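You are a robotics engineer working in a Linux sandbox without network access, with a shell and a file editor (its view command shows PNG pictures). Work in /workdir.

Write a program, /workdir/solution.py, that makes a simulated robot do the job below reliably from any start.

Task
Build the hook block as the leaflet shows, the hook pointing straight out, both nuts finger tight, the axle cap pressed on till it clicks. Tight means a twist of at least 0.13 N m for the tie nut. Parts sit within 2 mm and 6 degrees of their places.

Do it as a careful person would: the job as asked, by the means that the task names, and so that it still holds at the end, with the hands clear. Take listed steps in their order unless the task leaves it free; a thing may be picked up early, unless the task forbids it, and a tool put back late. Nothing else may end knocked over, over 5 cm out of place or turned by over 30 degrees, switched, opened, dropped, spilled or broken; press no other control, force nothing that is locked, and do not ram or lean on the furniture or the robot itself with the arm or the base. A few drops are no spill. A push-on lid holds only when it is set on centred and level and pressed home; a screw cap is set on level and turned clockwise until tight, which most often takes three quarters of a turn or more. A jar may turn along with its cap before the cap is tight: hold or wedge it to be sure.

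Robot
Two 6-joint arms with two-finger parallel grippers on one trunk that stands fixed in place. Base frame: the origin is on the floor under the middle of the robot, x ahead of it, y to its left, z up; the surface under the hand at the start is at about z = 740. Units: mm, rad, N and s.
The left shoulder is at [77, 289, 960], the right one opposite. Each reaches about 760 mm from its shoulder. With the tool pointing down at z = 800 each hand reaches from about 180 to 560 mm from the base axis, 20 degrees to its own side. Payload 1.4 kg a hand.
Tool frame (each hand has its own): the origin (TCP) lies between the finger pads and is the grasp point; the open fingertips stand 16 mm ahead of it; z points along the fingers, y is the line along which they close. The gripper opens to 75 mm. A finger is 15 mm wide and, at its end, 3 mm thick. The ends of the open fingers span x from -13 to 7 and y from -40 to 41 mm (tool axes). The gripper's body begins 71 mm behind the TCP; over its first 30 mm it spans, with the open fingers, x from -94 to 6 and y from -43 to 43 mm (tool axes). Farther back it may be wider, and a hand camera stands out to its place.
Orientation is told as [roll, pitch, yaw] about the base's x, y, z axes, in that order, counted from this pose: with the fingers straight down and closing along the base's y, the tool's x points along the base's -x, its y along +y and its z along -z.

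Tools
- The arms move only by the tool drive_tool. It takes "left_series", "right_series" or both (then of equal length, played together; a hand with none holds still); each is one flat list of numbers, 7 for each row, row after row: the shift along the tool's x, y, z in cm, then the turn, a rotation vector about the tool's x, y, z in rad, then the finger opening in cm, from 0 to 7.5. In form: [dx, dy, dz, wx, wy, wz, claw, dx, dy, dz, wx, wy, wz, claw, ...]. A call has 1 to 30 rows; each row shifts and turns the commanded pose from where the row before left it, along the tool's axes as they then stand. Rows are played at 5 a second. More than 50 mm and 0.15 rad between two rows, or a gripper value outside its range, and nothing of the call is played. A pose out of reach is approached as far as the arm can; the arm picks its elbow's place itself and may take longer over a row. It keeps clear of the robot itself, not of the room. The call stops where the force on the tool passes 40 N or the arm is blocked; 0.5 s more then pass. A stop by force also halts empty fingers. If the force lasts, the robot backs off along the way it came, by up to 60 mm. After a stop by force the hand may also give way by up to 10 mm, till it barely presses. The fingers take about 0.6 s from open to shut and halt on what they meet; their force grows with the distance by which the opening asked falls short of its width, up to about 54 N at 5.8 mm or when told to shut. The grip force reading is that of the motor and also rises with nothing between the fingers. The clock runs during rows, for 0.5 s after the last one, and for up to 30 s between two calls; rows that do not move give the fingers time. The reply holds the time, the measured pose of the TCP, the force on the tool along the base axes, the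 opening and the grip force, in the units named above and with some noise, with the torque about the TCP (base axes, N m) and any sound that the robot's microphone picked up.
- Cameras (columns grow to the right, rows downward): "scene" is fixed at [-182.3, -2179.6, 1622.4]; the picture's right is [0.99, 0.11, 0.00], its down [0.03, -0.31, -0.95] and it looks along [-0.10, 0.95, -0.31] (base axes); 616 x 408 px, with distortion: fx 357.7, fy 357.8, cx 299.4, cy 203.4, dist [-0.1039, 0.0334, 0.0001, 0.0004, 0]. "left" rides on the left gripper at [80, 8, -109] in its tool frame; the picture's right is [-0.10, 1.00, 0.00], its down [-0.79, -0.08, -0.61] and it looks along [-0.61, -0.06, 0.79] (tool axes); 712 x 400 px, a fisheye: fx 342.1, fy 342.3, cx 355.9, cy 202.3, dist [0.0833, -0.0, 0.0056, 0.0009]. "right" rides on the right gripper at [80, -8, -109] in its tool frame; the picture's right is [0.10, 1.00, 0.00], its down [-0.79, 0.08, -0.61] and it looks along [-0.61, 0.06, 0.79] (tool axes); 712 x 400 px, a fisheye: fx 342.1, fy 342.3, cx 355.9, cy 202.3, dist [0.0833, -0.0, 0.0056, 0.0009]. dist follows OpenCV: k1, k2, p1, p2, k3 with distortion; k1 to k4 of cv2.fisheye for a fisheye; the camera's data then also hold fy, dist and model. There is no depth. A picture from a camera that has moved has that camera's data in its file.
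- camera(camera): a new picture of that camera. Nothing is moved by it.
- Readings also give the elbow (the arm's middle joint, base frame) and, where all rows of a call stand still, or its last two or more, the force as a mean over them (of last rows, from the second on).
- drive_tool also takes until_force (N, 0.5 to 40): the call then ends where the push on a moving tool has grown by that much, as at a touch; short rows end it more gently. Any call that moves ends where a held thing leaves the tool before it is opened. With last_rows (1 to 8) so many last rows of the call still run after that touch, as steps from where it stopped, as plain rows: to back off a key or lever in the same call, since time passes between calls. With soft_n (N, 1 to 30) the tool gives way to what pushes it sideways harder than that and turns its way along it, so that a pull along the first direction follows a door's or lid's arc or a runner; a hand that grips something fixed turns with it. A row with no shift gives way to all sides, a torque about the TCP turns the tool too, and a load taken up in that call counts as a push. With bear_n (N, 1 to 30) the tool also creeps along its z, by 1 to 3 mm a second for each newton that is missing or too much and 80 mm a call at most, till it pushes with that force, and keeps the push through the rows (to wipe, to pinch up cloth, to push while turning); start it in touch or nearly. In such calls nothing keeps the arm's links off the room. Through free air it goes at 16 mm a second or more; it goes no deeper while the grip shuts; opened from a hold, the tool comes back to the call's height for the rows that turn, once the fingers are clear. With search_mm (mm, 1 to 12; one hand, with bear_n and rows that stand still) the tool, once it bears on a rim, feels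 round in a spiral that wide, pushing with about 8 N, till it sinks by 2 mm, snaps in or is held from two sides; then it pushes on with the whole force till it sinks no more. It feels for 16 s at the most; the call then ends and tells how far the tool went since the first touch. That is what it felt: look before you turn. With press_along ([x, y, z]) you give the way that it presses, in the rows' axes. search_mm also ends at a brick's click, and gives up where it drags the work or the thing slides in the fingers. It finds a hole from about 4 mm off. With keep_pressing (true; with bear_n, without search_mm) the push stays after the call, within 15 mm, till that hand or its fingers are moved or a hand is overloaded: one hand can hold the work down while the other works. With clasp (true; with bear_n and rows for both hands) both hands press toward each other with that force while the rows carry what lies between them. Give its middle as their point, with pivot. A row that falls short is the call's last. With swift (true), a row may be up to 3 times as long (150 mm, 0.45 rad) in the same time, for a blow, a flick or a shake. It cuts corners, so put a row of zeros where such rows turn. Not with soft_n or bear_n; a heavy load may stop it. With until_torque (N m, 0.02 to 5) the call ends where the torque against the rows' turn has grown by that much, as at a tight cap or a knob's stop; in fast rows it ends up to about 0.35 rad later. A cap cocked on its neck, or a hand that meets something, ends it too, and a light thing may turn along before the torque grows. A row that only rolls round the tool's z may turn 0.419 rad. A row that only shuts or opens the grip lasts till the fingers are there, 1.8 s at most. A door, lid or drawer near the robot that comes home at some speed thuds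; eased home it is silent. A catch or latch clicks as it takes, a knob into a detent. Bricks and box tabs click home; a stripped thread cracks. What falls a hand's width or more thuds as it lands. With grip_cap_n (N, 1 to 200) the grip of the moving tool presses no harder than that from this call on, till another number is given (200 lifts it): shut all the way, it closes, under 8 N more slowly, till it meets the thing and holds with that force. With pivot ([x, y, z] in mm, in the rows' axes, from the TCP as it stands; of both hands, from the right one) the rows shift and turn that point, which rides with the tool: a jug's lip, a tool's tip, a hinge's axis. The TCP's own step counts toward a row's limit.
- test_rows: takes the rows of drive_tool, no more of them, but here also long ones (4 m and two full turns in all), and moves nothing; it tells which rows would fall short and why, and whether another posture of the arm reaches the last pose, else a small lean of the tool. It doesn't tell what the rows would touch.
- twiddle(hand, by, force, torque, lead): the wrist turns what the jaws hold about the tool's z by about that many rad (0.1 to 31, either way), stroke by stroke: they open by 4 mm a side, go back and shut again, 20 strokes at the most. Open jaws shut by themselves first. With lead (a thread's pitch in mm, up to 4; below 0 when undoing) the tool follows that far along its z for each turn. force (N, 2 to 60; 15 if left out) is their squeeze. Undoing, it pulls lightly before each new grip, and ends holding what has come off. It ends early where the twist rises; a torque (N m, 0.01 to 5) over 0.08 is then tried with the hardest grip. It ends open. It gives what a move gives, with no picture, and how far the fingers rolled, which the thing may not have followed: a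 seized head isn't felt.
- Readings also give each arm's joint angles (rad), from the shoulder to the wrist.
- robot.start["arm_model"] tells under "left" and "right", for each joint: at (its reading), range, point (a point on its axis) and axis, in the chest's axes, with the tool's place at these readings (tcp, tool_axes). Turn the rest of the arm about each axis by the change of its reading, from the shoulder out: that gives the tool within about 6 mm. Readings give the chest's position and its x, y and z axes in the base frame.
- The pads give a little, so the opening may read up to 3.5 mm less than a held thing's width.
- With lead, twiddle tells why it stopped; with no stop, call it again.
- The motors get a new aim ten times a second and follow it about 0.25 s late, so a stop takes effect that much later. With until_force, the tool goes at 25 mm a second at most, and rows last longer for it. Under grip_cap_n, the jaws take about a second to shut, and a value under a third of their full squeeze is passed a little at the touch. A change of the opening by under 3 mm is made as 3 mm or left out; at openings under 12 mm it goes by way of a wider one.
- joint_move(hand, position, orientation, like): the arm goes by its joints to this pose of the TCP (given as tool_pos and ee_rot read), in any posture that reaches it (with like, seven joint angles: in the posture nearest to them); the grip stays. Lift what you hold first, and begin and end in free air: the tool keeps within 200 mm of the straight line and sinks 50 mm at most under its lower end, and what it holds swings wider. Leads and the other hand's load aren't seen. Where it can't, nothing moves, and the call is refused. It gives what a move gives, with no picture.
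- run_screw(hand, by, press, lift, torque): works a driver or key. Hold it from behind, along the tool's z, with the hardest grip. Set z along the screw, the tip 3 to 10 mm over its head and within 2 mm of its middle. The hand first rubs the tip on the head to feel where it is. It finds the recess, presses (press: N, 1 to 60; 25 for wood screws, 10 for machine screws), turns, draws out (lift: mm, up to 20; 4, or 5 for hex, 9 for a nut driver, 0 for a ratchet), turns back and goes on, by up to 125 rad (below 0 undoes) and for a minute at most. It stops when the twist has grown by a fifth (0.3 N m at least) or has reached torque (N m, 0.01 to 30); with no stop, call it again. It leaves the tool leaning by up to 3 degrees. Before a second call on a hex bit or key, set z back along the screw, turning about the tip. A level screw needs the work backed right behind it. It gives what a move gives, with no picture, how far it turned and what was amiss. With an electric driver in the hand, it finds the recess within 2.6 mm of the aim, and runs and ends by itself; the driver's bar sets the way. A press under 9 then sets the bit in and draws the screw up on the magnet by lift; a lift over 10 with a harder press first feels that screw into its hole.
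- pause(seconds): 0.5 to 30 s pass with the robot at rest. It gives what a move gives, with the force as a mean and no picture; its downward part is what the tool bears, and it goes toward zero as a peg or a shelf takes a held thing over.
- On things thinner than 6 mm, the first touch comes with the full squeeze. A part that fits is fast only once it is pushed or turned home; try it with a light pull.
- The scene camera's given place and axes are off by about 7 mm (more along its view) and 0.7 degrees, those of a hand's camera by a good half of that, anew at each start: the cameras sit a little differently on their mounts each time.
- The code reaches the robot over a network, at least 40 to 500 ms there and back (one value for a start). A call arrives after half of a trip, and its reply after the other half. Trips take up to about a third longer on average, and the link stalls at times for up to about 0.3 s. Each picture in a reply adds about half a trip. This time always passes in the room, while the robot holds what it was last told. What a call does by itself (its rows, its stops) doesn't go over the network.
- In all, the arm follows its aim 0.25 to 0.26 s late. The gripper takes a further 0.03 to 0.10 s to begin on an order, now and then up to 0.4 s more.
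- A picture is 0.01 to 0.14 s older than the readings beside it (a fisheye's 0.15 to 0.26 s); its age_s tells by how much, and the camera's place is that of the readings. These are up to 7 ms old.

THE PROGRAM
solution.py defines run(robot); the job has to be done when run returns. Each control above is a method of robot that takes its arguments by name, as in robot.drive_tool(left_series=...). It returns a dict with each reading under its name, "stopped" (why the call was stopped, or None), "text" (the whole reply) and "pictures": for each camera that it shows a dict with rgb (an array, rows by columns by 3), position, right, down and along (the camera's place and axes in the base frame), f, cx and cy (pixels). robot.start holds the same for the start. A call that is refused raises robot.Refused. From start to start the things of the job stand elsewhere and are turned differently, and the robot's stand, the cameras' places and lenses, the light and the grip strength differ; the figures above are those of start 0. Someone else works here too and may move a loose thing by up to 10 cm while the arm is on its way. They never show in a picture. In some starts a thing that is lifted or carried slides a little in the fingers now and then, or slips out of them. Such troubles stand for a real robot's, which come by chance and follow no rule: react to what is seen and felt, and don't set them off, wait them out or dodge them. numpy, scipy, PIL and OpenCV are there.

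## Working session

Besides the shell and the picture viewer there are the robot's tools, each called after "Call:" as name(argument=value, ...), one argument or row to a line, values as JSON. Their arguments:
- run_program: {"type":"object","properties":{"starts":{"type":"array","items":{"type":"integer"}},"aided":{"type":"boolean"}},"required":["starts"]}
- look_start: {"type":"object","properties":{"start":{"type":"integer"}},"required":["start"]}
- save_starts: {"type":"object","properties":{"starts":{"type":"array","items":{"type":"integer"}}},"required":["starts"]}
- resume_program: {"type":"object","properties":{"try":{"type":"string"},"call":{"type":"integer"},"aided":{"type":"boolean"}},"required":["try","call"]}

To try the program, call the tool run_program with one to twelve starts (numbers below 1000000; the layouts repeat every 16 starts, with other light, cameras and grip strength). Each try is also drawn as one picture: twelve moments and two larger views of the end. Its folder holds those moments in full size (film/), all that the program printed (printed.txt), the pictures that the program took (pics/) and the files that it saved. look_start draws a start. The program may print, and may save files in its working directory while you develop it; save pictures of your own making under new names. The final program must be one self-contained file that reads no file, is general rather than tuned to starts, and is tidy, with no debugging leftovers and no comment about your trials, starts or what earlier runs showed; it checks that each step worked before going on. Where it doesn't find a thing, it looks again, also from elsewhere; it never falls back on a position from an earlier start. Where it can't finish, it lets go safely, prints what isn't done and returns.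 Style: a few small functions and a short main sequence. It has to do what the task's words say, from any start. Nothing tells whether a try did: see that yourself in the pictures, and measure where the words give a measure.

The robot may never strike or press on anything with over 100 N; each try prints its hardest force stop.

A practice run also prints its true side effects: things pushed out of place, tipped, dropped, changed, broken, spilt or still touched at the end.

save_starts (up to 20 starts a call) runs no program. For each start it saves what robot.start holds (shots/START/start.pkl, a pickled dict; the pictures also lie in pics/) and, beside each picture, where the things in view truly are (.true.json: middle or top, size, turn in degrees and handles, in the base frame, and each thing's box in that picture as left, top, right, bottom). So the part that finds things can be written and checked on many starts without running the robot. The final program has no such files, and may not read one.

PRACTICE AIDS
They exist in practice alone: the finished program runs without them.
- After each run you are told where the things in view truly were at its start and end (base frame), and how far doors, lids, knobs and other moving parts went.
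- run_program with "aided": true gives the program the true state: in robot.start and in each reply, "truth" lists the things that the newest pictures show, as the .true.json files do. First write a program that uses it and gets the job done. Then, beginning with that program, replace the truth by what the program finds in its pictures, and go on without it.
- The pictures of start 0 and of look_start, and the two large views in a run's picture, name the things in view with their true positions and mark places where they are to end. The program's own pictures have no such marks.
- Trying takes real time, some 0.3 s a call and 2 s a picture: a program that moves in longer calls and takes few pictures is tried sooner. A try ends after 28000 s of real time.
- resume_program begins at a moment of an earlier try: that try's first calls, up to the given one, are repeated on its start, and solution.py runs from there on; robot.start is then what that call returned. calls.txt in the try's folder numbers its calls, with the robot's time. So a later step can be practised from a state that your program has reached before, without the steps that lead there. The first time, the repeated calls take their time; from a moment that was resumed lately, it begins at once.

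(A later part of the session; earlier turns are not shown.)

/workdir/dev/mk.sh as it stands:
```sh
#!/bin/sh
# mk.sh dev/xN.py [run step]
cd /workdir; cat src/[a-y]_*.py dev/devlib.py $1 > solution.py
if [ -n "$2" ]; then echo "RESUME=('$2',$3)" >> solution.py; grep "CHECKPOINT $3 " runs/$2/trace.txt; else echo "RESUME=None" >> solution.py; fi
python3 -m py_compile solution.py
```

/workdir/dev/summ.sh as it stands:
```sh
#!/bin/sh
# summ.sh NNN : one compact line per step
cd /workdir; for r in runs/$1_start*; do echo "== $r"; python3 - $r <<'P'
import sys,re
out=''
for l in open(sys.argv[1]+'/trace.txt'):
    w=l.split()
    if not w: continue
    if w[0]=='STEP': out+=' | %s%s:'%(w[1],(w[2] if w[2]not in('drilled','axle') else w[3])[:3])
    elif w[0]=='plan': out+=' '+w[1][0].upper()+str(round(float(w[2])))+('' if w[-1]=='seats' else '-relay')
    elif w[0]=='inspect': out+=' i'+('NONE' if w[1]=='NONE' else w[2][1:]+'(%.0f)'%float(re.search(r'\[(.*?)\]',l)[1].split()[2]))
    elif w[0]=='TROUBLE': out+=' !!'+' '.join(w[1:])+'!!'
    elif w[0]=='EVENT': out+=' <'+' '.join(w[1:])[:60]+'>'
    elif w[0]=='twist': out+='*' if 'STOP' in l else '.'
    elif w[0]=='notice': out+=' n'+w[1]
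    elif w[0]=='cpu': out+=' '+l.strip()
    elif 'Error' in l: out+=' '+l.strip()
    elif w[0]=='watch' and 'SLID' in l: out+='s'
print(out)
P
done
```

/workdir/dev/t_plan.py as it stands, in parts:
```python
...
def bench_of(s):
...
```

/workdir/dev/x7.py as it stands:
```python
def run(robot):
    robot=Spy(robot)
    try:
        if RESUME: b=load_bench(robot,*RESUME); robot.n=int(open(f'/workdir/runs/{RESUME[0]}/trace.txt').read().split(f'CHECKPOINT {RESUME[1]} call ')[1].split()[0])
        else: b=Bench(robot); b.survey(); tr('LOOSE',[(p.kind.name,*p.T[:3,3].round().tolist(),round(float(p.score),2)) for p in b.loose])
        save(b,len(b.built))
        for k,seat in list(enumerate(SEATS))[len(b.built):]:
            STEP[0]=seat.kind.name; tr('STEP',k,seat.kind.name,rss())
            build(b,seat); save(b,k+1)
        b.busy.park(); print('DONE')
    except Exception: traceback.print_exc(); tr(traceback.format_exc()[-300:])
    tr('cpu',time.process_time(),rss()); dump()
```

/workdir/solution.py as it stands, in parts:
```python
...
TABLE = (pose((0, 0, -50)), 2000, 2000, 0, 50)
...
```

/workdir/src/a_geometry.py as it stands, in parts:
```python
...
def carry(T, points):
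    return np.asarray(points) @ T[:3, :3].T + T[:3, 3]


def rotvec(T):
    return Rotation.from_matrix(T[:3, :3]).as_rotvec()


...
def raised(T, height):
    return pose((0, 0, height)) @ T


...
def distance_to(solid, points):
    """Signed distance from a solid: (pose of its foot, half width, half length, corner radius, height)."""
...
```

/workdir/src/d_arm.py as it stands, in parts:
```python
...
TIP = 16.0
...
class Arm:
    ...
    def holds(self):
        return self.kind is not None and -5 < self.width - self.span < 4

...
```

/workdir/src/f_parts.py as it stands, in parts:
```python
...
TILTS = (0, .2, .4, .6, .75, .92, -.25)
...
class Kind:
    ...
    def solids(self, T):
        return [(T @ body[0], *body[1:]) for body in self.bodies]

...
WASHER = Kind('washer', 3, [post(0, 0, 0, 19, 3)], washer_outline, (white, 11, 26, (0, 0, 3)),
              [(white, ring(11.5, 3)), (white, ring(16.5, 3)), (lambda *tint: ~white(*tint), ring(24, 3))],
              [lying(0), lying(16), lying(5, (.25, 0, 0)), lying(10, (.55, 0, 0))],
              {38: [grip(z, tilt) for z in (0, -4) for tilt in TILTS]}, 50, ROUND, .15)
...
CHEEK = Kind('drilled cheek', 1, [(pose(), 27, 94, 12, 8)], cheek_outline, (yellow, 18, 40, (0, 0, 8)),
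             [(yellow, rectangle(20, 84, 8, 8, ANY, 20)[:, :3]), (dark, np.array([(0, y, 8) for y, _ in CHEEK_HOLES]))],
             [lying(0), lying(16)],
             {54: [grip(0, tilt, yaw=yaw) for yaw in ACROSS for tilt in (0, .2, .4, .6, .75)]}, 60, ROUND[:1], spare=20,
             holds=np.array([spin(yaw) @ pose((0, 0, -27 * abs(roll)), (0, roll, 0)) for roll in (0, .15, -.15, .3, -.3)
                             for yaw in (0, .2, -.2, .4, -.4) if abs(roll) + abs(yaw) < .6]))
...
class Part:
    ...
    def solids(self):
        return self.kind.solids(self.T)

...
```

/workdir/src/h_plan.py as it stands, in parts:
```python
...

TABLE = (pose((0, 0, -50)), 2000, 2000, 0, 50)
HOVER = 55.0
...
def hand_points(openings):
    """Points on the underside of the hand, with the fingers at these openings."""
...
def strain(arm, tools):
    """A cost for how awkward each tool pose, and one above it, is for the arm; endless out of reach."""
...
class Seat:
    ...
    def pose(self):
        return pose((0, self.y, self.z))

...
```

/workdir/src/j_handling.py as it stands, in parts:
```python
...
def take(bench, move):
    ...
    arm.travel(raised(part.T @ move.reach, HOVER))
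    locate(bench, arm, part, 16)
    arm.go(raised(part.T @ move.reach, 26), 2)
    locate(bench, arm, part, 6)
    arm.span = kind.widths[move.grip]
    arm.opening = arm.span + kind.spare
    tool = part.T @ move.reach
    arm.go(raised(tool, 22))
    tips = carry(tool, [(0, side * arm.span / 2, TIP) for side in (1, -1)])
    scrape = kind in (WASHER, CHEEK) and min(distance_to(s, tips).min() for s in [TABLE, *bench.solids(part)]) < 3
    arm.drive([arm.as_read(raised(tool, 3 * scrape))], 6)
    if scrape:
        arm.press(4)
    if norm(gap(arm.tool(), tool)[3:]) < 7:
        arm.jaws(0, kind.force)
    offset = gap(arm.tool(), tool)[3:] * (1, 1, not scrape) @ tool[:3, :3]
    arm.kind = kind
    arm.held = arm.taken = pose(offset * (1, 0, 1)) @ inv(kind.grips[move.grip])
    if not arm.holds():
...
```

```bash
cd /workdir && cat dev/t_plan.py dev/hdr.py dev/data.py; grep -n "" tmp/truth_all.txt | sed -n 1,5p | cut -c1-300; ls shots/2
```

```text
exec(open('/workdir/dev/hdr.py').read()); exec(open('dev/data.py').read())
import os
NAME={k:k.name.split()[-1] for k in KINDS}
from multiprocessing import Pool
def bench_of(s):
    b=Bench.__new__(Bench); b.arms=[]
    for st in pickle.load(open(f'/workdir/runs/{rundir(s)}/arms.pkl','rb')):
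        a=Arm.__new__(Arm); a.__dict__.update(st); a.range=a.range+(.1,-.1); a.failed=[]; a.kind=None; b.arms.append(a)
    b.busy=b.arms[1]; b.built=[]; b.loose=[]; fn=f'tmp/bench{s}.pkl'
    if not os.path.exists(fn):
        V,T,J=dataset(s); b.fixtures=find_leaflet(V); b.notice(V); b.fixtures+=find_rests(V,b.solids())
        pickle.dump((b.fixtures,[(KINDS.index(p.kind),p.T,p.score) for p in b.loose]),open(fn,'wb'))
    b.fixtures,L=pickle.load(open(fn,'rb')); b.loose=[Part(KINDS[k],T,sc) for k,T,sc in L]
    return b
def one(s):
    b=bench_of(s); out='%d J%s '%(s,inv(b.arms[0].base)[:2,3].round()); t0=time.process_time()
    tl=lambda T:np.arccos(-T[2,2])
    for seat in SEATS:
        out+=NAME[seat.kind][:2]+':'
        if not any(p.kind is seat.kind for p in b.loose): out+='NONE '; continue
        for i in range(4):
            try: m=plan(b,seat)
            except Trouble:
                p=[p for p in b.loose if p.kind is seat.kind]; out+='INF%s'%[carry(inv(b.arms[0].base),q.T[:3,3]).round().astype(int).tolist() for q in p]; b.loose.remove(p[0]); break
            b.busy=m.arm
            out+='%s%.0f'%(m.arm.side[0].upper(),m.cost)+('(%.0f,%.0f)'%(10*tl(m.part.T@m.reach),10*tl(m.goal@m.part.kind.grips[m.grip])) if m.cost>10 else '')
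            b.loose.remove(m.part)
            if m.seats: break
            b.loose.append(Part(m.part.kind,m.goal,1)); out+='>'
        b.built.append(Part(seat.kind,seat.pose())); out+=' '
        if seat.kind is NUT:
            try: a,r,ang=plan_stroke(b,b.built[-1]); out+='[%s%.0f,%.0f]'%(a.side[0].upper(),ang*57.3,10*tl(r))
            except Trouble: out+='[INF]'
    return out+'cpu %.0f'%(time.process_time()-t0)
cv2.setNumThreads(1)
if __name__=='__main__':
    for o in Pool(2).imap(one,eval(sys.argv[1])): print(o,flush=True)
import sys,pickle,glob,time; sys.path.insert(0,'/workdir/dev')
for f in sorted(glob.glob('/workdir/src/[a-y]_*.py')): exec(compile(open(f).read(),f,'exec'))
from util import load,pics,sheet,camR
from base import ori
np.set_printoptions(linewidth=200,suppress=True,precision=2)
DEG=np.array([57.3,57.3,57.3,1,1,1])
def draw(view,items,crop=None,k=3,gamma=.8):
    """items: list of (T,outline or shape,colour)"""
    im=(255*(view.rgb.clip(0,255)/255)**gamma).astype('u1'); pts=[]
    for T,o,col in items:
        if callable(o): o=o(carry(inv(T),view.T[:3,3]))
        pts.append((view.project(carry(T,o[:,:3])),col))
    if crop is None: x0,y0,x1,y1=0,0,712,400
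    elif np.isscalar(crop):
        m=(pts[0][0].min(0)+pts[0][0].max(0))/2; x0=int(np.clip(m[0]-crop,0,712-2*crop));y0=int(np.clip(m[1]-crop,0,400-2*crop));x1=x0+2*crop;y1=y0+2*crop
    else: x0,y0,x1,y1=crop
    im=cv2.resize(im[y0:y1,x0:x1],None,fx=k,fy=k,interpolation=cv2.INTER_CUBIC)
    for uv,col in pts:
        for u,v in uv:
            if abs(u)<2000 and abs(v)<2000: cv2.circle(im,(int(((u-x0+.5)*k-.5)*16),int(((v-y0+.5)*k-.5)*16)),14,col,-1,cv2.LINE_AA,4)
    return im
def getlog(run):
    LOG,VS=pickle.load(open(f'/workdir/runs/{run}/log.pkl','rb')); out=[]
    hue_of={s:np.median([wood_colour(dict(rgb=cv2.imdecode(d['picture']['rgb'],1))) for d in [d for d in VS if d['side']==s][:9]] or [np.ones(3)],axis=0) for s in('left','right')}
    for d in VS:
        p=dict(d['picture']); p['rgb']=cv2.imdecode(p['rgb'],1)
        class A: mount=d['mount']; hue=hue_of[d['side']]
        v=Arm.view(A,p,d['T']@inv(d['mount']),d['width']); v.__dict__.update({k:d[k] for k in d if k not in('picture','T')}); v.picture=p; out.append(v)
    return LOG,out
def getviews(run,filt):
    LOG,VS=pickle.load(open(f'/workdir/runs/{run}/log.pkl','rb'))
    hue_of={s:np.median([wood_colour(dict(rgb=cv2.imdecode(d['picture']['rgb'],1))) for d in [d for d in VS if d['side']==s][:9]] or [np.ones(3)],axis=0) for s in('left','right')}
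    for d in VS:
        if not filt(d): continue
        p=dict(d['picture']); p['rgb']=cv2.imdecode(p['rgb'],1)
        class A: mount=d['mount']; hue=hue_of[d['side']]
        v=Arm.view(A,p,d['T']@inv(d['mount']),d['width']); v.__dict__.update({k:d[k] for k in d if k not in('picture','T')}); yield v
def rundir(s): return f'012_start{s}' if s<9 else f'013_start{s}'
SHORT={'sheave washer':'washer','sheave bush':'bush','rope sheave':'sheave','spacer tube':'spacer','tie nut':'nut','axle cap':'cap','crosshead with hook':'crosshead','drilled cheek':'cheek'}
def dataset(s):
    LOG,V=getlog(rundir(s)); T={}
    for c in LOG:
        for t in c[4].get('truth',[]): T[t['name'],tuple(t['centre'])]=t
    J=np.array([t['centre'] for t in T.values() if t['name']=='studded cheek'][0]); J[2]=740
    return V,[dict(t,name=SHORT.get(t['name'],t['name']),at=np.array(t['centre'])-J) for t in T.values()],J
def ortho(v,z,box=(-330,330,-560,560),res=1.):
    x,y=np.meshgrid(np.arange(box[0],box[1],res),np.arange(box[2],box[3],res),indexing='ij')
    px=v.project(np.stack([x,y,z+0*x],-1)); return v.sample(v.rgb,px),v.sample(v.free,px),px
def replay(s,side,cal=None):
    LOG,V=getlog(rundir(s)); start=pickle.load(open(f'/workdir/shots/{s%16}/start.pkl','rb'))
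    class R: pass
    r=R(); r.start=start; a=Arm(r,side); st=[x for x in pickle.load(open(f'/workdir/runs/{rundir(s)}/arms.pkl','rb')) if x['side']==side][0]
    for k in ('zero','axes','points','flange'): setattr(a,k,st[k])
    reps=[]; 
    for c in LOG:
        if c[2]=='camera':
            if c[3]['camera']==side: reps.append(last)
        else: last=c[4]
    pics=[v.picture for v in V if v.side==side]; it=iter(zip(reps,pics))
    def travel(*x,**k):
        rep,a.pic=next(it); a.take(rep)
    a.travel=travel; a.snap=lambda:(a.pic,a.q,a.reading); a.reps=reps; a.pics=pics
    return a
1:START 0 [319.0, 101.0, 970.9] [292.9, -160.3, 991.0] [-0.2, -0.1, 960.1] [0.002, -0.003, -0.002]
2:    axle cap [319.0, -137.0, 746.0] [26.0, 26.0, 13.0] -132.0 0 [740.0, 753.0]
3:    crosshead with hook [547.0, -262.0, 759.0] [124.0, 59.0, 56.0] -85.0 14 [715.0, 803.0]
4:    drilled cheek [531.0, -440.0, 760.0] [188.0, 54.0, 8.0] -64.0 0 [756.0, 764.0]
5:    long washer rest [500.0, 140.0, 748.0] [200.0, 50.0, 16.0] -90.0 0 [740.0, 756.0]
pics
start.pkl
```

```bash
cd /workdir && grep -A22 "^START 2 " tmp/truth_all.txt | cut -c1-140; cat > dev/t_s2.py <<'E'
exec(open('/workdir/dev/t_plan.py').read().split("def one")[0])
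b=bench_of(2); B=inv(b.arms[0].base)
for f in b.fixtures: print('fix',carry(B,f[0][:3,3]).round(),np.degrees(rotvec(f[0])[2]).round(),np.round(f[1:],1))
for p in b.loose: print(p.kind.name,carry(B,p.T[:3,3]).round(1),p.T[:3,2].round(2))
E
python3 dev/t_s2.py
```

```text
START 2 [316.9, 107.6, 970.8] [309.3, -126.0, 971.2] [0.0, 0.1, 959.9] [0.002, -0.004, -0.001]
    axle cap [316.0, -213.0, 746.0] [26.0, 26.0, 13.0] -38.0 0 [740.0, 753.0]
    crosshead with hook [544.0, -175.0, 759.0] [124.0, 59.0, 56.0] -50.0 14 [715.0, 803.0]
    drilled cheek [546.0, -446.0, 760.0] [188.0, 54.0, 8.0] -71.0 0 [756.0, 764.0]
    long washer rest [568.0, 98.0, 748.0] [200.0, 50.0, 16.0] -88.0 0 [740.0, 756.0]
    rope sheave [294.0, 43.0, 748.0] [84.0, 84.0, 16.0] -47.0 0 [740.0, 756.0]
    rope sheave [338.0, 249.0, 748.0] [84.0, 84.0, 16.0] 159.0 0 [740.0, 756.0]
    sheave bush [247.0, 158.0, 748.0] [24.0, 24.0, 16.0] 153.0 0 [740.0, 756.0]
    sheave bush [333.0, -154.0, 748.0] [24.0, 24.0, 16.0] 177.0 0 [740.0, 756.0]
    sheave washer [397.0, 289.0, 741.0] [38.0, 38.0, 3.0] -97.0 0 [740.0, 743.0]
    sheave washer [547.0, -22.0, 741.0] [38.0, 38.0, 3.0] -25.0 0 [740.0, 743.0]
    sheave washer [609.0, 194.0, 741.0] [38.0, 38.0, 3.0] 177.0 0 [740.0, 743.0]
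    spacer tube [281.0, -105.0, 761.0] [20.0, 20.0, 42.0] 40.0 0 [740.0, 782.0]
    spacer tube [318.0, -57.0, 761.0] [20.0, 20.0, 42.0] 155.0 0 [740.0, 782.0]
    studded cheek [415.0, -129.0, 786.0] [188.0, 54.0, 75.0] -90.0 0 [748.0, 823.0]
    tie nut [248.0, -345.0, 746.0] [19.0, 22.0, 12.0] -163.0 0 [740.0, 752.0]
    tie nut [290.0, -287.0, 746.0] [19.0, 22.0, 12.0] -96.0 0 [740.0, 752.0]
START 3 [320.3, 93.9, 971.0] [248.3, -475.7, 1004.5] [0.0, 0.1, 960.0] [-0.003, 0.0, -0.002]
    axle cap [415.0, -354.0, 746.0] [26.0, 26.0, 13.0] -51.0 0 [740.0, 753.0]
    crosshead with hook [398.0, -485.0, 759.0] [124.0, 59.0, 56.0] 82.0 14 [715.0, 803.0]
    drilled cheek [634.0, -401.0, 760.0] [188.0, 54.0, 8.0] -105.0 0 [756.0, 764.0]
    hook rest [500.0, -340.0, 748.0] [90.0, 60.0, 16.0] -90.0 0 [740.0, 756.0]
    long washer rest [600.0, 190.0, 748.0] [200.0, 50.0, 16.0] -90.0 0 [740.0, 756.0]
fix [ 712. -124.  719.] 6.0 [ 60 210   0 282]
fix [ 374. -382.  740.] 0.0 [28. 43.  2. 16.]
fix [569.  93. 740.] 2.0 [26.  99.8  2.  16. ]
washer [544.7 -24.1 739.7] [ 0.01 -0.02  1.  ]
washer [411.6 295.8 739. ] [0.01 0.01 1.  ]
washer [618.2 187.6 740.1] [ 0.03 -0.    1.  ]
bush [254.1 172.5 740. ] [-0.  0.  1.]
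bush [ 323.3 -145.1  739.9] [-0. -0.  1.]
sheave [294.4  54.2 740.2] [-0. -0.  1.]
sheave [349.8 257.8 740.1] [-0. -0.  1.]
spacer [312.6 -46.  739.9] [-0. -0.  1.]
spacer [274.  -93.2 740. ] [-0. -0.  1.]
crosshead [ 509.4 -138.9  739.9] [ 0.09 -0.22  0.97]
drilled cheek [ 520.  -446.5  756.1] [-0. -0.  1.]
nut [ 273.2 -274.7  740. ] [-0.  0.  1.]
nut [ 227.6 -329.7  740. ] [ 0. -0.  1.]
axle cap [ 302.7 -202.1  739.9] [-0. -0.  1.]
```

Call:
look_start(
  start=2,
)

```text
time: 0.0
left_tool_pos: [316.9, 107.6, 970.8]
left_ee_rot: [0.002, -0.004, -0.001]
left_ft_force: [-0.7, 0.1, -0.4]
left_wrist_torque: [0.01, -0.02, 0.03]
left_gripper_width: 75.1
left_finger_force: 0.0
left_joint angles: [0.571, 0.326, 0.0, 1.48, 1.333, 1.574, 0.569]
left_elbow: [147.9, 243.0, 1210.1]
right_tool_pos: [309.3, -126.0, 971.2]
right_ee_rot: [0.005, -0.002, 0.002]
right_ft_force: [-0.6, -0.6, 0.0]
right_wrist_torque: [0.03, -0.02, 0.01]
right_gripper_width: 75.1
right_finger_force: 0.1
right_joint angles: [0.534, 0.26, 0.0, 1.566, 1.311, 1.567, 0.532]
right_elbow: [136.1, -255.1, 1215.1]
chest position: [0.0, 0.1, 959.9]
chest axes: [[1.0, -0.0002, 0.0], [0.0002, 1.0, 0.0], [0.0, 0.0, 1.0]]
pictures: runs/032_start2/pics/000_scene.png, runs/032_start2/pics/000_right.png, runs/032_start2/pics/000_left.png
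```

View /workdir/runs/032_start2/pics/000_left.png

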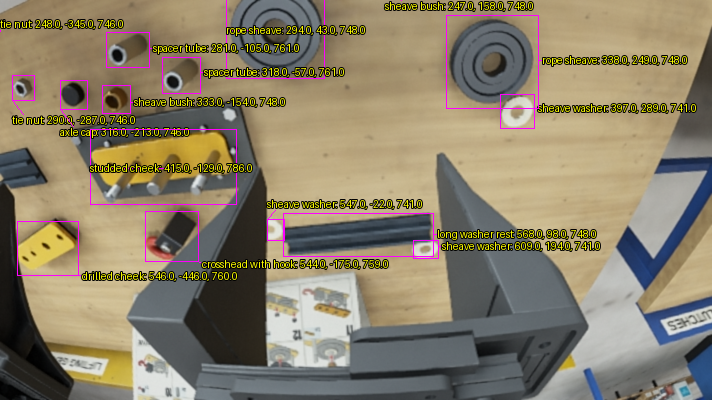

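```bash
cd /workdir && cat > dev/t_s2.py <<'E'
exec(open('/workdir/dev/t_plan.py').read().split("def one")[0])
b=bench_of(2); B=inv(b.arms[0].base)
p=b.loose[0]; kind=p.kind
for arm in b.arms:
  for g in range(7):
    tools=p.T@kind.holds@kind.grips[g]
    s=strain(arm,tools)
    for k in np.where(np.isfinite(s))[0]:
        pts=carry(tools[k],hand_points((36,52)))+(0,0,3)
        d=[distance_to(x,pts).min() for x in [TABLE]+b.solids(p)]
        print(arm.side,TILTS[g],'yaw',k*15,'strain %.1f'%s[k],[(i,round(float(x),1)) for i,x in enumerate(d) if x<5])
print([ (i+1,np.round(s[1:])) for i,s in enumerate(b.solids(p))][8:13])
E
python3 dev/t_s2.py
```

```text
right 0.4 yaw 0 strain 2.0 [(0, 1.3), (5, 3.9), (12, -7.4)]
right 0.4 yaw 15 strain 1.6 [(0, 1.2), (5, 4.0), (12, -7.5)]
right 0.4 yaw 30 strain 1.5 [(0, 1.2), (12, -2.8)]
right 0.4 yaw 45 strain 1.6 [(0, 1.1), (12, -0.4)]
right 0.4 yaw 60 strain 2.0 [(0, 1.2)]
right 0.4 yaw 75 strain 3.4 [(0, 1.2)]
right 0.4 yaw 90 strain 18.0 [(0, 1.3)]
right 0.4 yaw 330 strain 18.3 [(0, 1.6), (12, -6.7)]
right 0.4 yaw 345 strain 3.5 [(0, 1.4), (12, -7.1)]
right 0.6 yaw 0 strain 1.1 [(0, 0.9), (5, -3.1), (12, -6.6)]
right 0.6 yaw 15 strain 1.1 [(0, 0.8), (5, 1.5), (12, -6.5)]
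right 0.6 yaw 30 strain 1.1 [(0, 0.7), (3, -1.3), (12, -2.2)]
right 0.6 yaw 45 strain 1.1 [(0, 0.7), (3, 3.3), (12, 1.3)]
right 0.6 yaw 60 strain 1.2 [(0, 0.7), (21, 0.4)]
right 0.6 yaw 75 strain 1.4 [(0, 0.8), (21, -0.5), (22, -2.2)]
right 0.6 yaw 90 strain 2.3 [(0, 0.9), (21, 2.8), (22, -1.9)]
right 0.6 yaw 330 strain 2.2 [(0, 1.1), (12, -6.1)]
right 0.6 yaw 345 strain 1.3 [(0, 1.0), (12, -6.7)]
right 0.75 yaw 0 strain 1.4 [(0, 0.6), (5, -0.1), (12, -6.1)]
right 0.75 yaw 15 strain 1.4 [(0, 0.5), (5, 0.5), (12, -5.2)]
right 0.75 yaw 30 strain 1.5 [(0, 0.4), (3, -1.5), (12, -1.7)]
right 0.75 yaw 45 strain 1.5 [(0, 0.4), (3, 1.1), (4, 3.6), (12, 2.7)]
right 0.75 yaw 60 strain 1.5 [(0, 0.4), (21, -6.4)]
right 0.75 yaw 75 strain 1.6 [(0, 0.5), (21, -12.7), (22, -1.1), (23, 0.4)]
right 0.75 yaw 90 strain 2.0 [(0, 0.6), (21, -12.5), (22, -5.6), (23, 1.4)]
right 0.75 yaw 315 strain 20.2 [(0, 1.0), (12, -7.4)]
right 0.75 yaw 330 strain 1.9 [(0, 0.8), (12, -7.3)]
right 0.75 yaw 345 strain 1.5 [(0, 0.7), (12, -6.0)]
right 0.92 yaw 0 strain 2.0 [(0, 0.3), (1, -0.0), (2, -2.3), (5, 0.3), (7, 0.0), (12, -6.6)]
right 0.92 yaw 15 strain 2.0 [(0, 0.2), (1, -0.8), (2, -2.2), (5, 2.7), (12, -4.0)]
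right 0.92 yaw 30 strain 2.1 [(0, 0.1), (1, -1.5), (2, -3.6), (12, -0.8)]
right 0.92 yaw 45 strain 2.1 [(0, 0.1), (1, -2.3), (2, -2.9), (4, -1.3), (12, 4.0)]
right 0.92 yaw 60 strain 2.1 [(0, 0.2), (1, -2.3), (2, -2.0), (21, -10.8), (22, 4.3)]
right 0.92 yaw 75 strain 2.2 [(0, 0.2), (21, -13.8), (22, -0.2), (23, 4.7)]
right 0.92 yaw 90 strain 2.4 [(0, 0.3), (21, -14.4), (22, -5.3), (23, 4.4), (24, -4.1)]
right 0.92 yaw 105 strain 15.8 [(0, 0.5), (12, 4.9), (24, -4.1)]
right 0.92 yaw 315 strain 12.3 [(0, 0.7), (12, -7.1)]
right 0.92 yaw 330 strain 2.2 [(0, 0.5), (12, -7.2)]
right 0.92 yaw 345 strain 2.0 [(0, 0.4), (1, 0.9), (12, -6.5)]
right -0.25 yaw 150 strain 2.3 [(0, 2.2), (12, -6.6)]
left 0.6 yaw 0 strain 1.9 [(0, 0.9), (5, -3.1), (12, -6.6)]
left 0.6 yaw 15 strain 5.2 [(0, 0.8), (5, 1.5), (12, -6.5)]
left 0.6 yaw 285 strain 2.7 [(0, 1.1), (12, 0.9)]
left 0.6 yaw 300 strain 1.5 [(0, 1.3), (12, -3.1)]
left 0.6 yaw 315 strain 1.2 [(0, 1.3), (12, -6.2)]
left 0.6 yaw 330 strain 1.2 [(0, 1.1), (12, -6.1)]
left 0.6 yaw 345 strain 1.4 [(0, 1.0), (12, -6.7)]
left 0.75 yaw 0 strain 1.6 [(0, 0.6), (5, -0.1), (12, -6.1)]
left 0.75 yaw 15 strain 2.2 [(0, 0.5), (5, 0.5), (12, -5.2)]
left 0.75 yaw 270 strain 4.0 [(0, 0.7), (12, 2.3)]
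left 0.75 yaw 285 strain 1.7 [(0, 0.8), (12, -0.6)]
left 0.75 yaw 300 strain 1.4 [(0, 1.0), (12, -3.9)]
left 0.75 yaw 315 strain 1.4 [(0, 1.0), (12, -7.4)]
left 0.75 yaw 330 strain 1.4 [(0, 0.8), (12, -7.3)]
left 0.75 yaw 345 strain 1.5 [(0, 0.7), (12, -6.0)]
left 0.92 yaw 0 strain 2.1 [(0, 0.3), (1, -0.0), (2, -2.3), (5, 0.3), (7, 0.0), (12, -6.6)]
left 0.92 yaw 15 strain 2.3 [(0, 0.2), (1, -0.8), (2, -2.2), (5, 2.7), (12, -4.0)]
left 0.92 yaw 30 strain 5.6 [(0, 0.1), (1, -1.5), (2, -3.6), (12, -0.8)]
left 0.92 yaw 270 strain 2.7 [(0, 0.4), (12, -7.5)]
left 0.92 yaw 285 strain 2.1 [(0, 0.5), (12, -3.1)]
left 0.92 yaw 300 strain 2.0 [(0, 0.7), (12, -6.0)]
left 0.92 yaw 315 strain 1.9 [(0, 0.7), (12, -7.1)]
left 0.92 yaw 330 strain 2.0 [(0, 0.5), (12, -7.2)]
left 0.92 yaw 345 strain 2.0 [(0, 0.4), (1, 0.9), (12, -6.5)]
[(9, array([8., 8., 8., 5.])), (10, array([ 60, 210,   0, 282])), (11, array([28., 43.,  2., 16.])), (12, array([ 26., 100.,   2.,  16.])), (13, array([19, 19, 19,  3]))]
```

```bash
cd /workdir && python3 - <<'E'
import re
def sub(f,a,b):
    s=open(f).read(); assert a in s,(f,a); open(f,'w').write(s.replace(a,b))
sub('src/h_plan.py',"TABLE = (pose((0, 0, -50)), 2000, 2000, 0, 50)","TABLE = (pose((0, 0, -52)), 2000, 2000, 0, 50)")
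sub('src/j_handling.py',"""    tips = carry(tool, [(0, side * arm.span / 2, TIP) for side in (1, -1)])
    scrape = kind in (WASHER, CHEEK) and min(distance_to(s, tips).min() for s in [TABLE, *bench.solids(part)]) < 3
""","""    below = carry(raised(tool, -5), [(x, side * (arm.span / 2 + 2), TIP) for x in (-6, 4) for side in (1, -1)])
    scrape = kind in (WASHER, CHEEK) and min(distance_to(s, below).min() for s in [TABLE, *bench.solids(part)]) < 0
""")
E
python3 dev/t_plan.py "[2,3,4,8]"; sh dev/mk.sh dev/x7.py; du -sh runs; df -h /workdir | tail -1
```

```text
2 J[ 407. -124.] wa:L6 bu:R6 sh:R6 wa:R7 bu:R6 sh:L7 wa:L7 sp:R5 sp:R5 cr:R2 ch:R6 nu:R5 [R120,2]nu:R6 [R120,2]ca:R5 cpu 34
3 J[519. -72.] wa:L6 bu:R6 sh:R7 wa:L7 bu:R6 sh:L7 wa:L7 sp:R6 sp:R9 cr:R4 ch:R10(6,6) nu:R5 [R60,4]nu:R7 [R60,6]ca:R6 cpu 27
4 J[465. -58.] wa:R6 bu:R5 sh:L7 wa:L6 bu:L6 sh:L7 wa:L7 sp:R5 sp:NONE cr:R22(1,1)>L15(8,8)>R4 ch:R5 nu:R5 [R120,2]nu:R6 [R60,4]ca:R7 cpu 52
8 J[459. -70.] wa:L6 bu:R6 sh:L7 wa:L6 bu:L11(9,9) sh:L6 wa:L7 sp:R6 sp:L8 cr:R5 ch:R5 nu:R5 [R120,2]nu:R6 [R60,4]ca:R6 cpu 30
2.4G	runs
/dev/vda        252G  4.3G   77G   6% /
```

Call:
run_program(
  starts=[2,3,4,8,7,11],
  aided=true,
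)

```text
start 2: the program ran to its end; ended at 2037 s after 958 calls; force stops 0; side effects: none; picture: runs/033_start2/film.png
truly, at the start (base frame, mm): sheave washer middle [397.0, 289.0, 741.0], turned -97.0 degrees; sheave bush middle [247.0, 158.0, 748.0], turned 153.0 degrees; rope sheave middle [294.0, 43.0, 748.0], turned -47.0 degrees; sheave washer middle [609.0, 194.0, 741.0], turned 177.0 degrees; sheave bush middle [333.0, -154.0, 748.0], turned 177.0 degrees; rope sheave middle [338.0, 249.0, 748.0], turned 159.0 degrees; sheave washer middle [547.0, -22.0, 741.0], turned -25.0 degrees; spacer tube middle [281.0, -105.0, 761.0], turned 40.0 degrees; spacer tube middle [318.0, -57.0, 761.0], turned 155.0 degrees; crosshead with hook middle [544.0, -175.0, 759.0], turned -50.0 degrees; drilled cheek middle [546.0, -446.0, 760.0], turned -71.0 degrees; tie nut middle [248.0, -345.0, 746.0], turned -163.0 degrees; tie nut middle [290.0, -287.0, 746.0], turned -96.0 degrees; axle cap middle [316.0, -213.0, 746.0], turned -38.0 degrees; studded cheek middle [415.0, -129.0, 786.0], turned -90.0 degrees; long washer rest middle [568.0, 98.0, 748.0], turned -88.0 degrees
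truly, at the end (base frame, mm): rope sheave middle [415.0, -105.0, 767.0], turned 113.0 degrees; sheave washer middle [415.0, -105.0, 795.0], turned 104.0 degrees; rope sheave middle [415.0, -104.0, 786.0], turned 11.0 degrees; spacer tube middle [414.0, -51.0, 777.0], turned 71.0 degrees; spacer tube middle [415.0, -159.0, 777.0], turned 156.0 degrees; crosshead with hook middle [414.0, -238.0, 777.0], turned -90.0 degrees; drilled cheek middle [415.0, -129.0, 802.0], turned -90.0 degrees; tie nut middle [415.0, -51.0, 812.0], turned 136.0 degrees; tie nut middle [415.0, -159.0, 812.0], turned -44.0 degrees; axle cap middle [415.0, -105.0, 813.0], turned -155.0 degrees; hook rest middle [400.0, -390.0, 748.0], turned -90.0 degrees; cheek rest middle [546.0, -446.0, 748.0], turned -71.0 degrees; studded cheek middle [415.0, -129.0, 786.0], turned -90.0 degrees
DONE

start 3: the program ran to its end; ended at 671 s after 334 calls; force stops 0; side effects: none; picture: runs/033_start3/film.png
truly, at the start (base frame, mm): sheave washer middle [375.0, 250.0, 741.0], turned 113.0 degrees; sheave bush middle [413.0, -143.0, 748.0], turned 0.0 degrees; rope sheave middle [444.0, 117.0, 748.0], turned 72.0 degrees; sheave washer middle [432.0, 229.0, 741.0], turned 125.0 degrees; sheave bush middle [402.0, -24.0, 748.0], turned -58.0 degrees; rope sheave middle [470.0, 366.0, 748.0], turned -122.0 degrees; sheave washer middle [499.0, 129.0, 750.0], turned -2.0 degrees; crosshead with hook middle [398.0, -485.0, 759.0], turned 82.0 degrees; drilled cheek middle [634.0, -401.0, 760.0], turned -105.0 degrees; tie nut middle [597.0, -228.0, 746.0], turned -108.0 degrees; tie nut middle [418.0, -207.0, 746.0], turned 70.0 degrees; axle cap middle [415.0, -354.0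, 746.0], turned -51.0 degrees; studded cheek middle [515.0, -79.0, 786.0], turned -90.0 degrees; long washer rest middle [600.0, 190.0, 748.0], turned -90.0 degrees; hook rest middle [500.0, -340.0, 748.0], turned -90.0 degrees
truly, at the end (base frame, mm): sheave washer middle [375.0, 250.0, 741.0], turned 113.0 degrees; sheave bush middle [468.0, -94.0, 760.0], turned -60.0 degrees; rope sheave middle [515.0, -55.0, 767.0], turned 51.0 degrees; rope sheave middle [470.0, 366.0, 748.0], turned -122.0 degrees; spacer tube middle [624.0, -149.0, 761.0], turned -52.0 degrees; spacer tube middle [690.0, -96.0, 761.0], turned -98.0 degrees; crosshead with hook middle [398.0, -485.0, 759.0], turned 82.0 degrees; drilled cheek middle [634.0, -401.0, 760.0], turned -105.0 degrees; tie nut middle [597.0, -228.0, 746.0], turned -108.0 degrees; tie nut middle [418.0, -207.0, 746.0], turned 70.0 degrees; axle cap middle [415.0, -354.0, 746.0], turned -51.0 degrees; hook rest middle [500.0, -340.0, 748.0], turned -90.0 degrees; cheek rest middle [634.0, -401.0, 748.0], turned -105.0 degrees; studded cheek middle [515.0, -79.0, 786.0], turned -90.0 degrees
Traceback (most recent call last):
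  File "solution.py", line 1513, in run
    build(b,seat); save(b,k+1)
    ~~~~~^^^^^^^^
  File "solution.py", line 1416, in build
    part = fill(bench, seat)
  File "solution.py", line 1408, in fill
    bench.search(seat.kind)
    ~~~~~~~~~~~~^^^^^^^^^^^
  File "solution.py", line 1113, in search
    raise Trouble(f'no {kind.name} was found')
<run_path>.Trouble: no bush was found

start 4: the program ran to its end; ended at 1760 s after 803 calls; force stops 0; side effects: none; picture: runs/033_start4/film.png
truly, at the start (base frame, mm): sheave washer middle [336.0, 276.0, 741.0], turned -133.0 degrees; sheave bush middle [400.0, 235.0, 748.0], turned -17.0 degrees; rope sheave middle [446.0, 127.0, 748.0], turned -102.0 degrees; sheave washer middle [401.0, 294.0, 741.0], turned -146.0 degrees; sheave bush middle [571.0, -135.0, 748.0], turned -153.0 degrees; rope sheave middle [646.0, 216.0, 748.0], turned 18.0 degrees; sheave washer middle [306.0, 99.0, 741.0], turned 22.0 degrees; spacer tube middle [653.0, 3.0, 761.0], turned -16.0 degrees; spacer tube middle [366.0, -356.0, 761.0], turned 133.0 degrees; crosshead with hook middle [360.0, -215.0, 761.0], turned 79.0 degrees; drilled cheek middle [551.0, -408.0, 760.0], turned -93.0 degrees; tie nut middle [356.0, -61.0, 746.0], turned -29.0 degrees; tie nut middle [310.0, -227.0, 746.0], turned 80.0 degrees; axle cap middle [623.0, -207.0, 746.0], turned 126.0 degrees; studded cheek middle [465.0, -79.0, 786.0], turned -90.0 degrees; hook rest middle [450.0, -340.0, 748.0], turned -90.0 degrees
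truly, at the end (base frame, mm): rope sheave middle [465.0, -55.0, 767.0], turned -97.0 degrees; rope sheave middle [466.0, -55.0, 786.0], turned -8.0 degrees; spacer tube middle [465.0, -109.0, 777.0], turned 89.0 degrees; crosshead with hook middle [464.0, -187.0, 777.0], turned -90.0 degrees; drilled cheek middle [465.0, -79.0, 802.0], turned -90.0 degrees; tie nut middle [465.0, -109.0, 812.0], turned -42.0 degrees; tie nut middle [445.0, -135.0, 815.0], turned 150.0 degrees; long washer rest middle [550.0, 190.0, 748.0], turned -90.0 degrees; hook rest middle [450.0, -340.0, 748.0], turned -90.0 degrees; cheek rest middle [551.0, -408.0, 748.0], turned -93.0 degrees
Traceback (most recent call last):
  File "solution.py", line 1513, in run
    build(b,seat); save(b,k+1)
    ~~~~~^^^^^^^^
  File "solution.py", line 1416, in build
    part = fill(bench, seat)
  File "solution.py", line 1408, in fill
    bench.search(seat.kind)
    ~~~~~~~~~~~~^^^^^^^^^^^
  File "solution.py", line 1113, in search
    raise Trouble(f'no {kind.name} was found')
<run_path>.Trouble: no nut was found

start 8: the program ran to its end; ended at 809 s after 380 calls; force stops 0; side effects: none; picture: runs/033_start8/film.png
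truly, at the start (base frame, mm): sheave washer middle [290.0, 183.0, 741.0], turned 15.0 degrees; rope sheave middle [447.0, 254.0, 748.0], turned 98.0 degrees; sheave washer middle [443.0, 176.0, 741.0], turned 179.0 degrees; sheave bush middle [293.0, -5.0, 748.0], turned -175.0 degrees; rope sheave middle [336.0, 298.0, 748.0], turned 0.0 degrees; sheave washer middle [606.0, 181.0, 741.0], turned -118.0 degrees; spacer tube middle [331.0, 131.0, 761.0], turned 30.0 degrees; spacer tube middle [622.0, -21.0, 761.0], turned -142.0 degrees; crosshead with hook middle [333.0, -199.0, 760.0], turned 103.0 degrees; drilled cheek middle [553.0, -411.0, 760.0], turned -109.0 degrees; tie nut middle [322.0, -48.0, 746.0], turned 89.0 degrees; tie nut middle [376.0, -48.0, 746.0], turned -15.0 degrees; axle cap middle [499.0, -245.0, 746.0], turned -84.0 degrees; studded cheek middle [465.0, -79.0, 786.0], turned -90.0 degrees; hook rest middle [450.0, -340.0, 748.0], turned -90.0 degrees; long washer rest middle [550.0, 190.0, 748.0], turned -90.0 degrees
truly, at the end (base frame, mm): rope sheave middle [465.0, -55.0, 767.0], turned 115.0 degrees; rope sheave middle [465.0, -55.0, 786.0], turned -134.0 degrees; crosshead with hook middle [333.0, -199.0, 760.0], turned 103.0 degrees; drilled cheek middle [553.0, -411.0, 760.0], turned -109.0 degrees; axle cap middle [499.0, -245.0, 746.0], turned -84.0 degrees; hook rest middle [450.0, -340.0, 748.0], turned -90.0 degrees; cheek rest middle [553.0, -411.0, 748.0], turned -109.0 degrees; studded cheek middle [465.0, -79.0, 786.0], turned -90.0 degrees
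Traceback (most recent call last):
  File "solution.py", line 1513, in run
    build(b,seat); save(b,k+1)
    ~~~~~^^^^^^^^
  File "solution.py", line 1416, in build
    part = fill(bench, seat)
  File "solution.py", line 1408, in fill
    bench.search(seat.kind)
    ~~~~~~~~~~~~^^^^^^^^^^^
  File "solution.py", line 1113, in search
    raise Trouble(f'no {kind.name} was found')
<run_path>.Trouble: no washer was found

start 7: the program ran to its end; ended at 832 s after 424 calls; force stops 0; side effects: hb nut1 is still touched; picture: runs/033_start7/film.png
truly, at the start (base frame, mm): sheave washer middle [610.0, 240.0, 741.0], turned 12.0 degrees; sheave bush middle [574.0, 162.0, 748.0], turned -151.0 degrees; rope sheave middle [384.0, 186.0, 748.0], turned 56.0 degrees; sheave washer middle [326.0, 56.0, 741.0], turned 15.0 degrees; sheave bush middle [294.0, -84.0, 748.0], turned 121.0 degrees; rope sheave middle [468.0, 416.0, 748.0], turned -97.0 degrees; sheave washer middle [547.0, 310.0, 745.0], turned 35.0 degrees; spacer tube middle [273.0, 48.0, 761.0], turned -95.0 degrees; spacer tube middle [252.0, -319.0, 761.0], turned -81.0 degrees; crosshead with hook middle [332.0, -301.0, 759.0], turned 101.0 degrees; drilled cheek middle [527.0, -358.0, 760.0], turned -103.0 degrees; tie nut middle [483.0, -78.0, 746.0], turned -19.0 degrees; tie nut middle [540.0, -76.0, 746.0], turned 73.0 degrees; axle cap middle [245.0, -167.0, 746.0], turned 74.0 degrees; studded cheek middle [415.0, -29.0, 786.0], turned -90.0 degrees; hook rest middle [400.0, -290.0, 748.0], turned -90.0 degrees
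truly, at the end (base frame, mm): sheave washer middle [415.0, -5.0, 795.0], turned -48.0 degrees; rope sheave middle [415.0, -6.0, 767.0], turned 17.0 degrees; rope sheave middle [415.0, -5.0, 786.0], turned -157.0 degrees; spacer tube middle [415.0, -60.0, 777.0], turned -66.0 degrees; spacer tube middle [415.0, 49.0, 777.0], turned 156.0 degrees; crosshead with hook middle [414.0, -138.0, 777.0], turned -90.0 degrees; drilled cheek middle [415.0, -29.0, 802.0], turned -90.0 degrees; tie nut middle [483.0, -78.0, 746.0], turned -19.0 degrees; tie nut middle [400.0, -65.0, 867.0], turned 91.0 degrees; axle cap middle [245.0, -167.0, 746.0], turned 74.0 degrees; studded cheek middle [415.0, -29.0, 786.0], turned -90.0 degrees; hook rest middle [400.0, -290.0, 748.0], turned -90.0 degrees; leaflet middle [706.0, -170.0, 873.0], turned -90.0 degrees; cheek rest middle [527.0, -358.0, 748.0], turned -103.0 degrees; long washer rest middle [498.0, 244.0, 748.0], turned -97.0 degrees
Traceback (most recent call last):
  File "solution.py", line 1397, in fetch
    insert(bench, move.arm, seat)
    ~~~~~~^^^^^^^^^^^^^^^^^^^^^^^
  File "solution.py", line 1225, in insert
    goal = best_goal(bench, arm, *seat.releases())
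  File "solution.py", line 1049, in best_goal
    raise Trouble(f'the {arm.kind.name} lies badly in the fingers')
<run_path>.Trouble: the nut lies badly in the fingers

During handling of the above exception, another exception occurred:

Traceback (most recent call last):
  File "solution.py", line 1513, in run
    build(b,seat); save(b,k+1)
    ~~~~~^^^^^^^^
  File "solution.py", line 1416, in build
    part = fill(bench, seat)
  File "solution.py", line 1409, in fill
    part = fetch(bench, seat) and settle(bench, seat)
           ~~~~~^^^^^^^^^^^^^
  File "solution.py", line 1402, in fetch
    return recover(bench, seat)
  File "solution.py", line 1242, in recover
    set_down(bench, arm)
    ~~~~~~~~^^^^^^^^^^^^
  File "solution.py", line 1200, in set_down
    place = raised(best_goal(bench, arm, raised(places, 6)), -6)
                   ~~~~~~~~~^^^^^^^^^^^^^^^^^^^^^^^^^^^^^^^
  File "solution.py", line 1049, in best_goal
    raise Trouble(f'the {arm.kind.name} lies badly in the fingers')
<run_path>.Trouble: the nut lies badly in the fingers

start 11: the program ran to its end; ended at 1879 s after 917 calls; force stops 0; side effects: hb cap is still touched; hb cheek is still touched; picture: runs/033_start11/film.png
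truly, at the start (base frame, mm): sheave washer middle [273.0, 17.0, 741.0], turned -90.0 degrees; sheave bush middle [271.0, -37.0, 748.0], turned 175.0 degrees; rope sheave middle [329.0, 57.0, 748.0], turned -69.0 degrees; sheave washer middle [374.0, 24.0, 750.0], turned -68.0 degrees; sheave bush middle [444.0, 262.0, 748.0], turned 116.0 degrees; rope sheave middle [280.0, 190.0, 748.0], turned -160.0 degrees; sheave washer middle [554.0, -73.0, 741.0], turned -57.0 degrees; spacer tube middle [647.0, 55.0, 761.0], turned -26.0 degrees; spacer tube middle [516.0, -252.0, 761.0], turned -65.0 degrees; crosshead with hook middle [275.0, -137.0, 759.0], turned 105.0 degrees; drilled cheek middle [535.0, -404.0, 760.0], turned -73.0 degrees; tie nut middle [325.0, -415.0, 746.0], turned 135.0 degrees; tie nut middle [243.0, -429.0, 746.0], turned 151.0 degrees; axle cap middle [298.0, -309.0, 746.0], turned 161.0 degrees; hook rest middle [400.0, -390.0, 748.0], turned -90.0 degrees; studded cheek middle [415.0, -129.0, 786.0], turned -90.0 degrees
truly, at the end (base frame, mm): sheave washer middle [414.0, -105.0, 796.0], turned 164.0 degrees; rope sheave middle [415.0, -105.0, 767.0], turned -121.0 degrees; rope sheave middle [415.0, -105.0, 787.0], turned -56.0 degrees; spacer tube middle [415.0, -52.0, 777.0], turned -85.0 degrees; spacer tube middle [415.0, -159.0, 777.0], turned 109.0 degrees; crosshead with hook middle [414.0, -238.0, 777.0], turned -90.0 degrees; drilled cheek middle [415.0, -129.0, 802.0], turned -90.0 degrees; tie nut middle [415.0, -159.0, 812.0], turned 76.0 degrees; axle cap middle [252.0, -350.0, 772.0], turned 62.0 degrees; hook rest middle [400.0, -390.0, 748.0], turned -90.0 degrees; studded cheek middle [415.0, -129.0, 786.0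], turned -90.0 degrees; cheek rest middle [535.0, -404.0, 748.0], turned -73.0 degrees
Traceback (most recent call last):
  File "solution.py", line 1397, in fetch
    insert(bench, move.arm, seat)
    ~~~~~~^^^^^^^^^^^^^^^^^^^^^^^
  File "solution.py", line 1225, in insert
    goal = best_goal(bench, arm, *seat.releases())
  File "solution.py", line 1049, in best_goal
    raise Trouble(f'the {arm.kind.name} lies badly in the fingers')
<run_path>.Trouble: the axle cap lies badly in the fingers

During handling of the above exception, another exception occurred:

Traceback (most recent call last):
  File "solution.py", line 1513, in run
    build(b,seat); save(b,k+1)
    ~~~~~^^^^^^^^
  File "solution.py", line 1416, in build
    part = fill(bench, seat)
  File "solution.py", line 1409, in fill
    part = fetch(bench, seat) and settle(bench, seat)
           ~~~~~^^^^^^^^^^^^^
  File "solution.py", line 1402, in fetch
    return recover(bench, seat)
  File "solution.py", line 1242, in recover
    set_down(bench, arm)
    ~~~~~~~~^^^^^^^^^^^^
  File "solution.py", line 1203, in set_down
    arm.go(raised(place, 6) @ inv(arm.held))
    ~~~~~~^^^^^^^^^^^^^^^^^^^^^^^^^^^^^^^^^^
  File "solution.py", line 490, in go
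    raise Trouble('the arm was stopped')
<run_path>.Trouble: the arm was stopped
```

```bash
cd /workdir; sh dev/summ.sh 033
```

```text
== runs/033_start11
 | 0was: R6 i.79(-0) | 1bus: R6 i.50(-1) | 2she: R6 i.58(0) | 3was: R4 i.79(-0) | 4bus: L6 i.49(-1) | 5she: L6s i.28(-0) | 6was: R5 i.71(11) i.76(0) | 7spa: R5 i.49(-1) | 8spa: L8 i.46(-1) | 9cro: R5s !!the crosshead lies badly in the fingers!! <#361 None stopped in row 30 (right hand): the held thing lef> !!the arm was stopped on its way!! iNONE n6 R4 i.70(0) | 10che: R5 i.40(-1) | 11nut: R4 i.58(-0)..................** | 12nut: R5sssss i.55(-1)..................** | 13cap: R5s !!the axle cap lies badly in the fingers!! R5s !!the axle cap lies badly in the fingers!! R5s !!the axle cap lies badly in the fingers!! R5s !!the axle cap lies badly in the fingers!! R5s !!the axle cap lies badly in the fingers!! R5s !!the axle cap lies badly in the fingers!! !!the arm was stopped!! cpu 105.611319133 ['387748', '365540']
== runs/033_start2
 | 0was: L6 i.77(-0) | 1bus: R6s i.43(-0) | 2she: R6 i.56(10) i.62(7) i.56(0) | 3was: R7 i.69(-1) | 4bus: R6 n1 !!the bush is no longer in its place!! n6 R6s i.36(-0) | 5she: L7s i.48(0) | 6was: L7 i.78(-1) | 7spa: R5 i.43(-1) | 8spa: R5 i.52(-2) | 9cro: R3s !!the crosshead lies badly in the fingers!! R4 i.66(0) | 10che: R6 i.44(-1) | 11nut: R5 i.50(-1)..................** | 12nut: R6ssss !!the nut did not go on!! R6s i.43(-1)..................** | 13cap: R5s !!the axle cap lies badly in the fingers!! R6s !!the axle cap lies badly in the fingers!! R6s !!the axle cap lies badly in the fingers!! R6s !!the axle cap lies badly in the fingers!! R6s i.69(-0) <#956 snap None> cpu 112.956307673 ['368668', '362716']
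== runs/033_start3
 | 0was: L6 i.83(-0) | 1bus: R6ss iNONE n6 n6 R6s i.53(-1) | 2she: R8sssss i.59(10) i.52(0) | 3was: L7s i.77(-0) | 4bus: n6 n6 n6 n6 n6 n6 !!no bush was found!! cpu 83.549431828 ['339656', '339656']
== runs/033_start4
 | 0was: R6 i.78(-1) | 1bus: R5 i.49(-1) | 2she: L7 <#105 None stopped in row 5 (left hand): the held thing left > !!the arm was stopped on its way!! iNONE n6 L7 i.52(-0) | 3was: L6 n1 !!the washer is no longer in its place!! L6 i.80(0) | 4bus: L6 i.40(-0) | 5she: L8s i.31(-0) | 6was: L7s i.68(8) i.75(-1) | 7spa: R5 i.51(-1) | 8spa: R10 i.55(-1) | 9cro: R23-relay R15-relay R4 i.72(1) | 10che: R5 i.38(-0) | 11nut: R5ssssssssss iNONE n6 n6 R5s i.58(-0)..................** | 12nut: n6 n6 n6 n6 n6 n6 !!no nut was found!! cpu 135.41058178 ['396664', '396664']
== runs/033_start7
 | 0was: L6 i.78(-1) | 1bus: L5 i.39(0) | 2she: L6 i.52(-0) | 3was: L5 i.74(-1) | 4bus: L6 i.41(-1) | 5she: L5 i.56(-0) | 6was: L6 i.77(-1) | 7spa: L6 i.51(-0) | 8spa: R7 i.61(-1) | 9cro: R4 i.69(0) | 10che: R4 i.41(-0) | 11nut: R5 n1 !!the nut is no longer in its place!! n6 R7s !!the nut lies badly in the fingers!! !!the nut lies badly in the fingers!! cpu 76.051460361 ['347592', '347592']
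== runs/033_start8
 | 0was: L6s i.80(-1) | 1bus: R6 i.48(-1) | 2she: L7 i.52(-0) | 3was: L6 i.80(-1) | 4bus: L11s i.40(-1) | 5she: L6sssss i.51(10) i.53(8) i.58(1) | 6was: L7ssssssss iNONE n6 n6 n6 n6 n6 n6 !!no washer was found!! cpu 82.428392228 ['351264', '351264']
```

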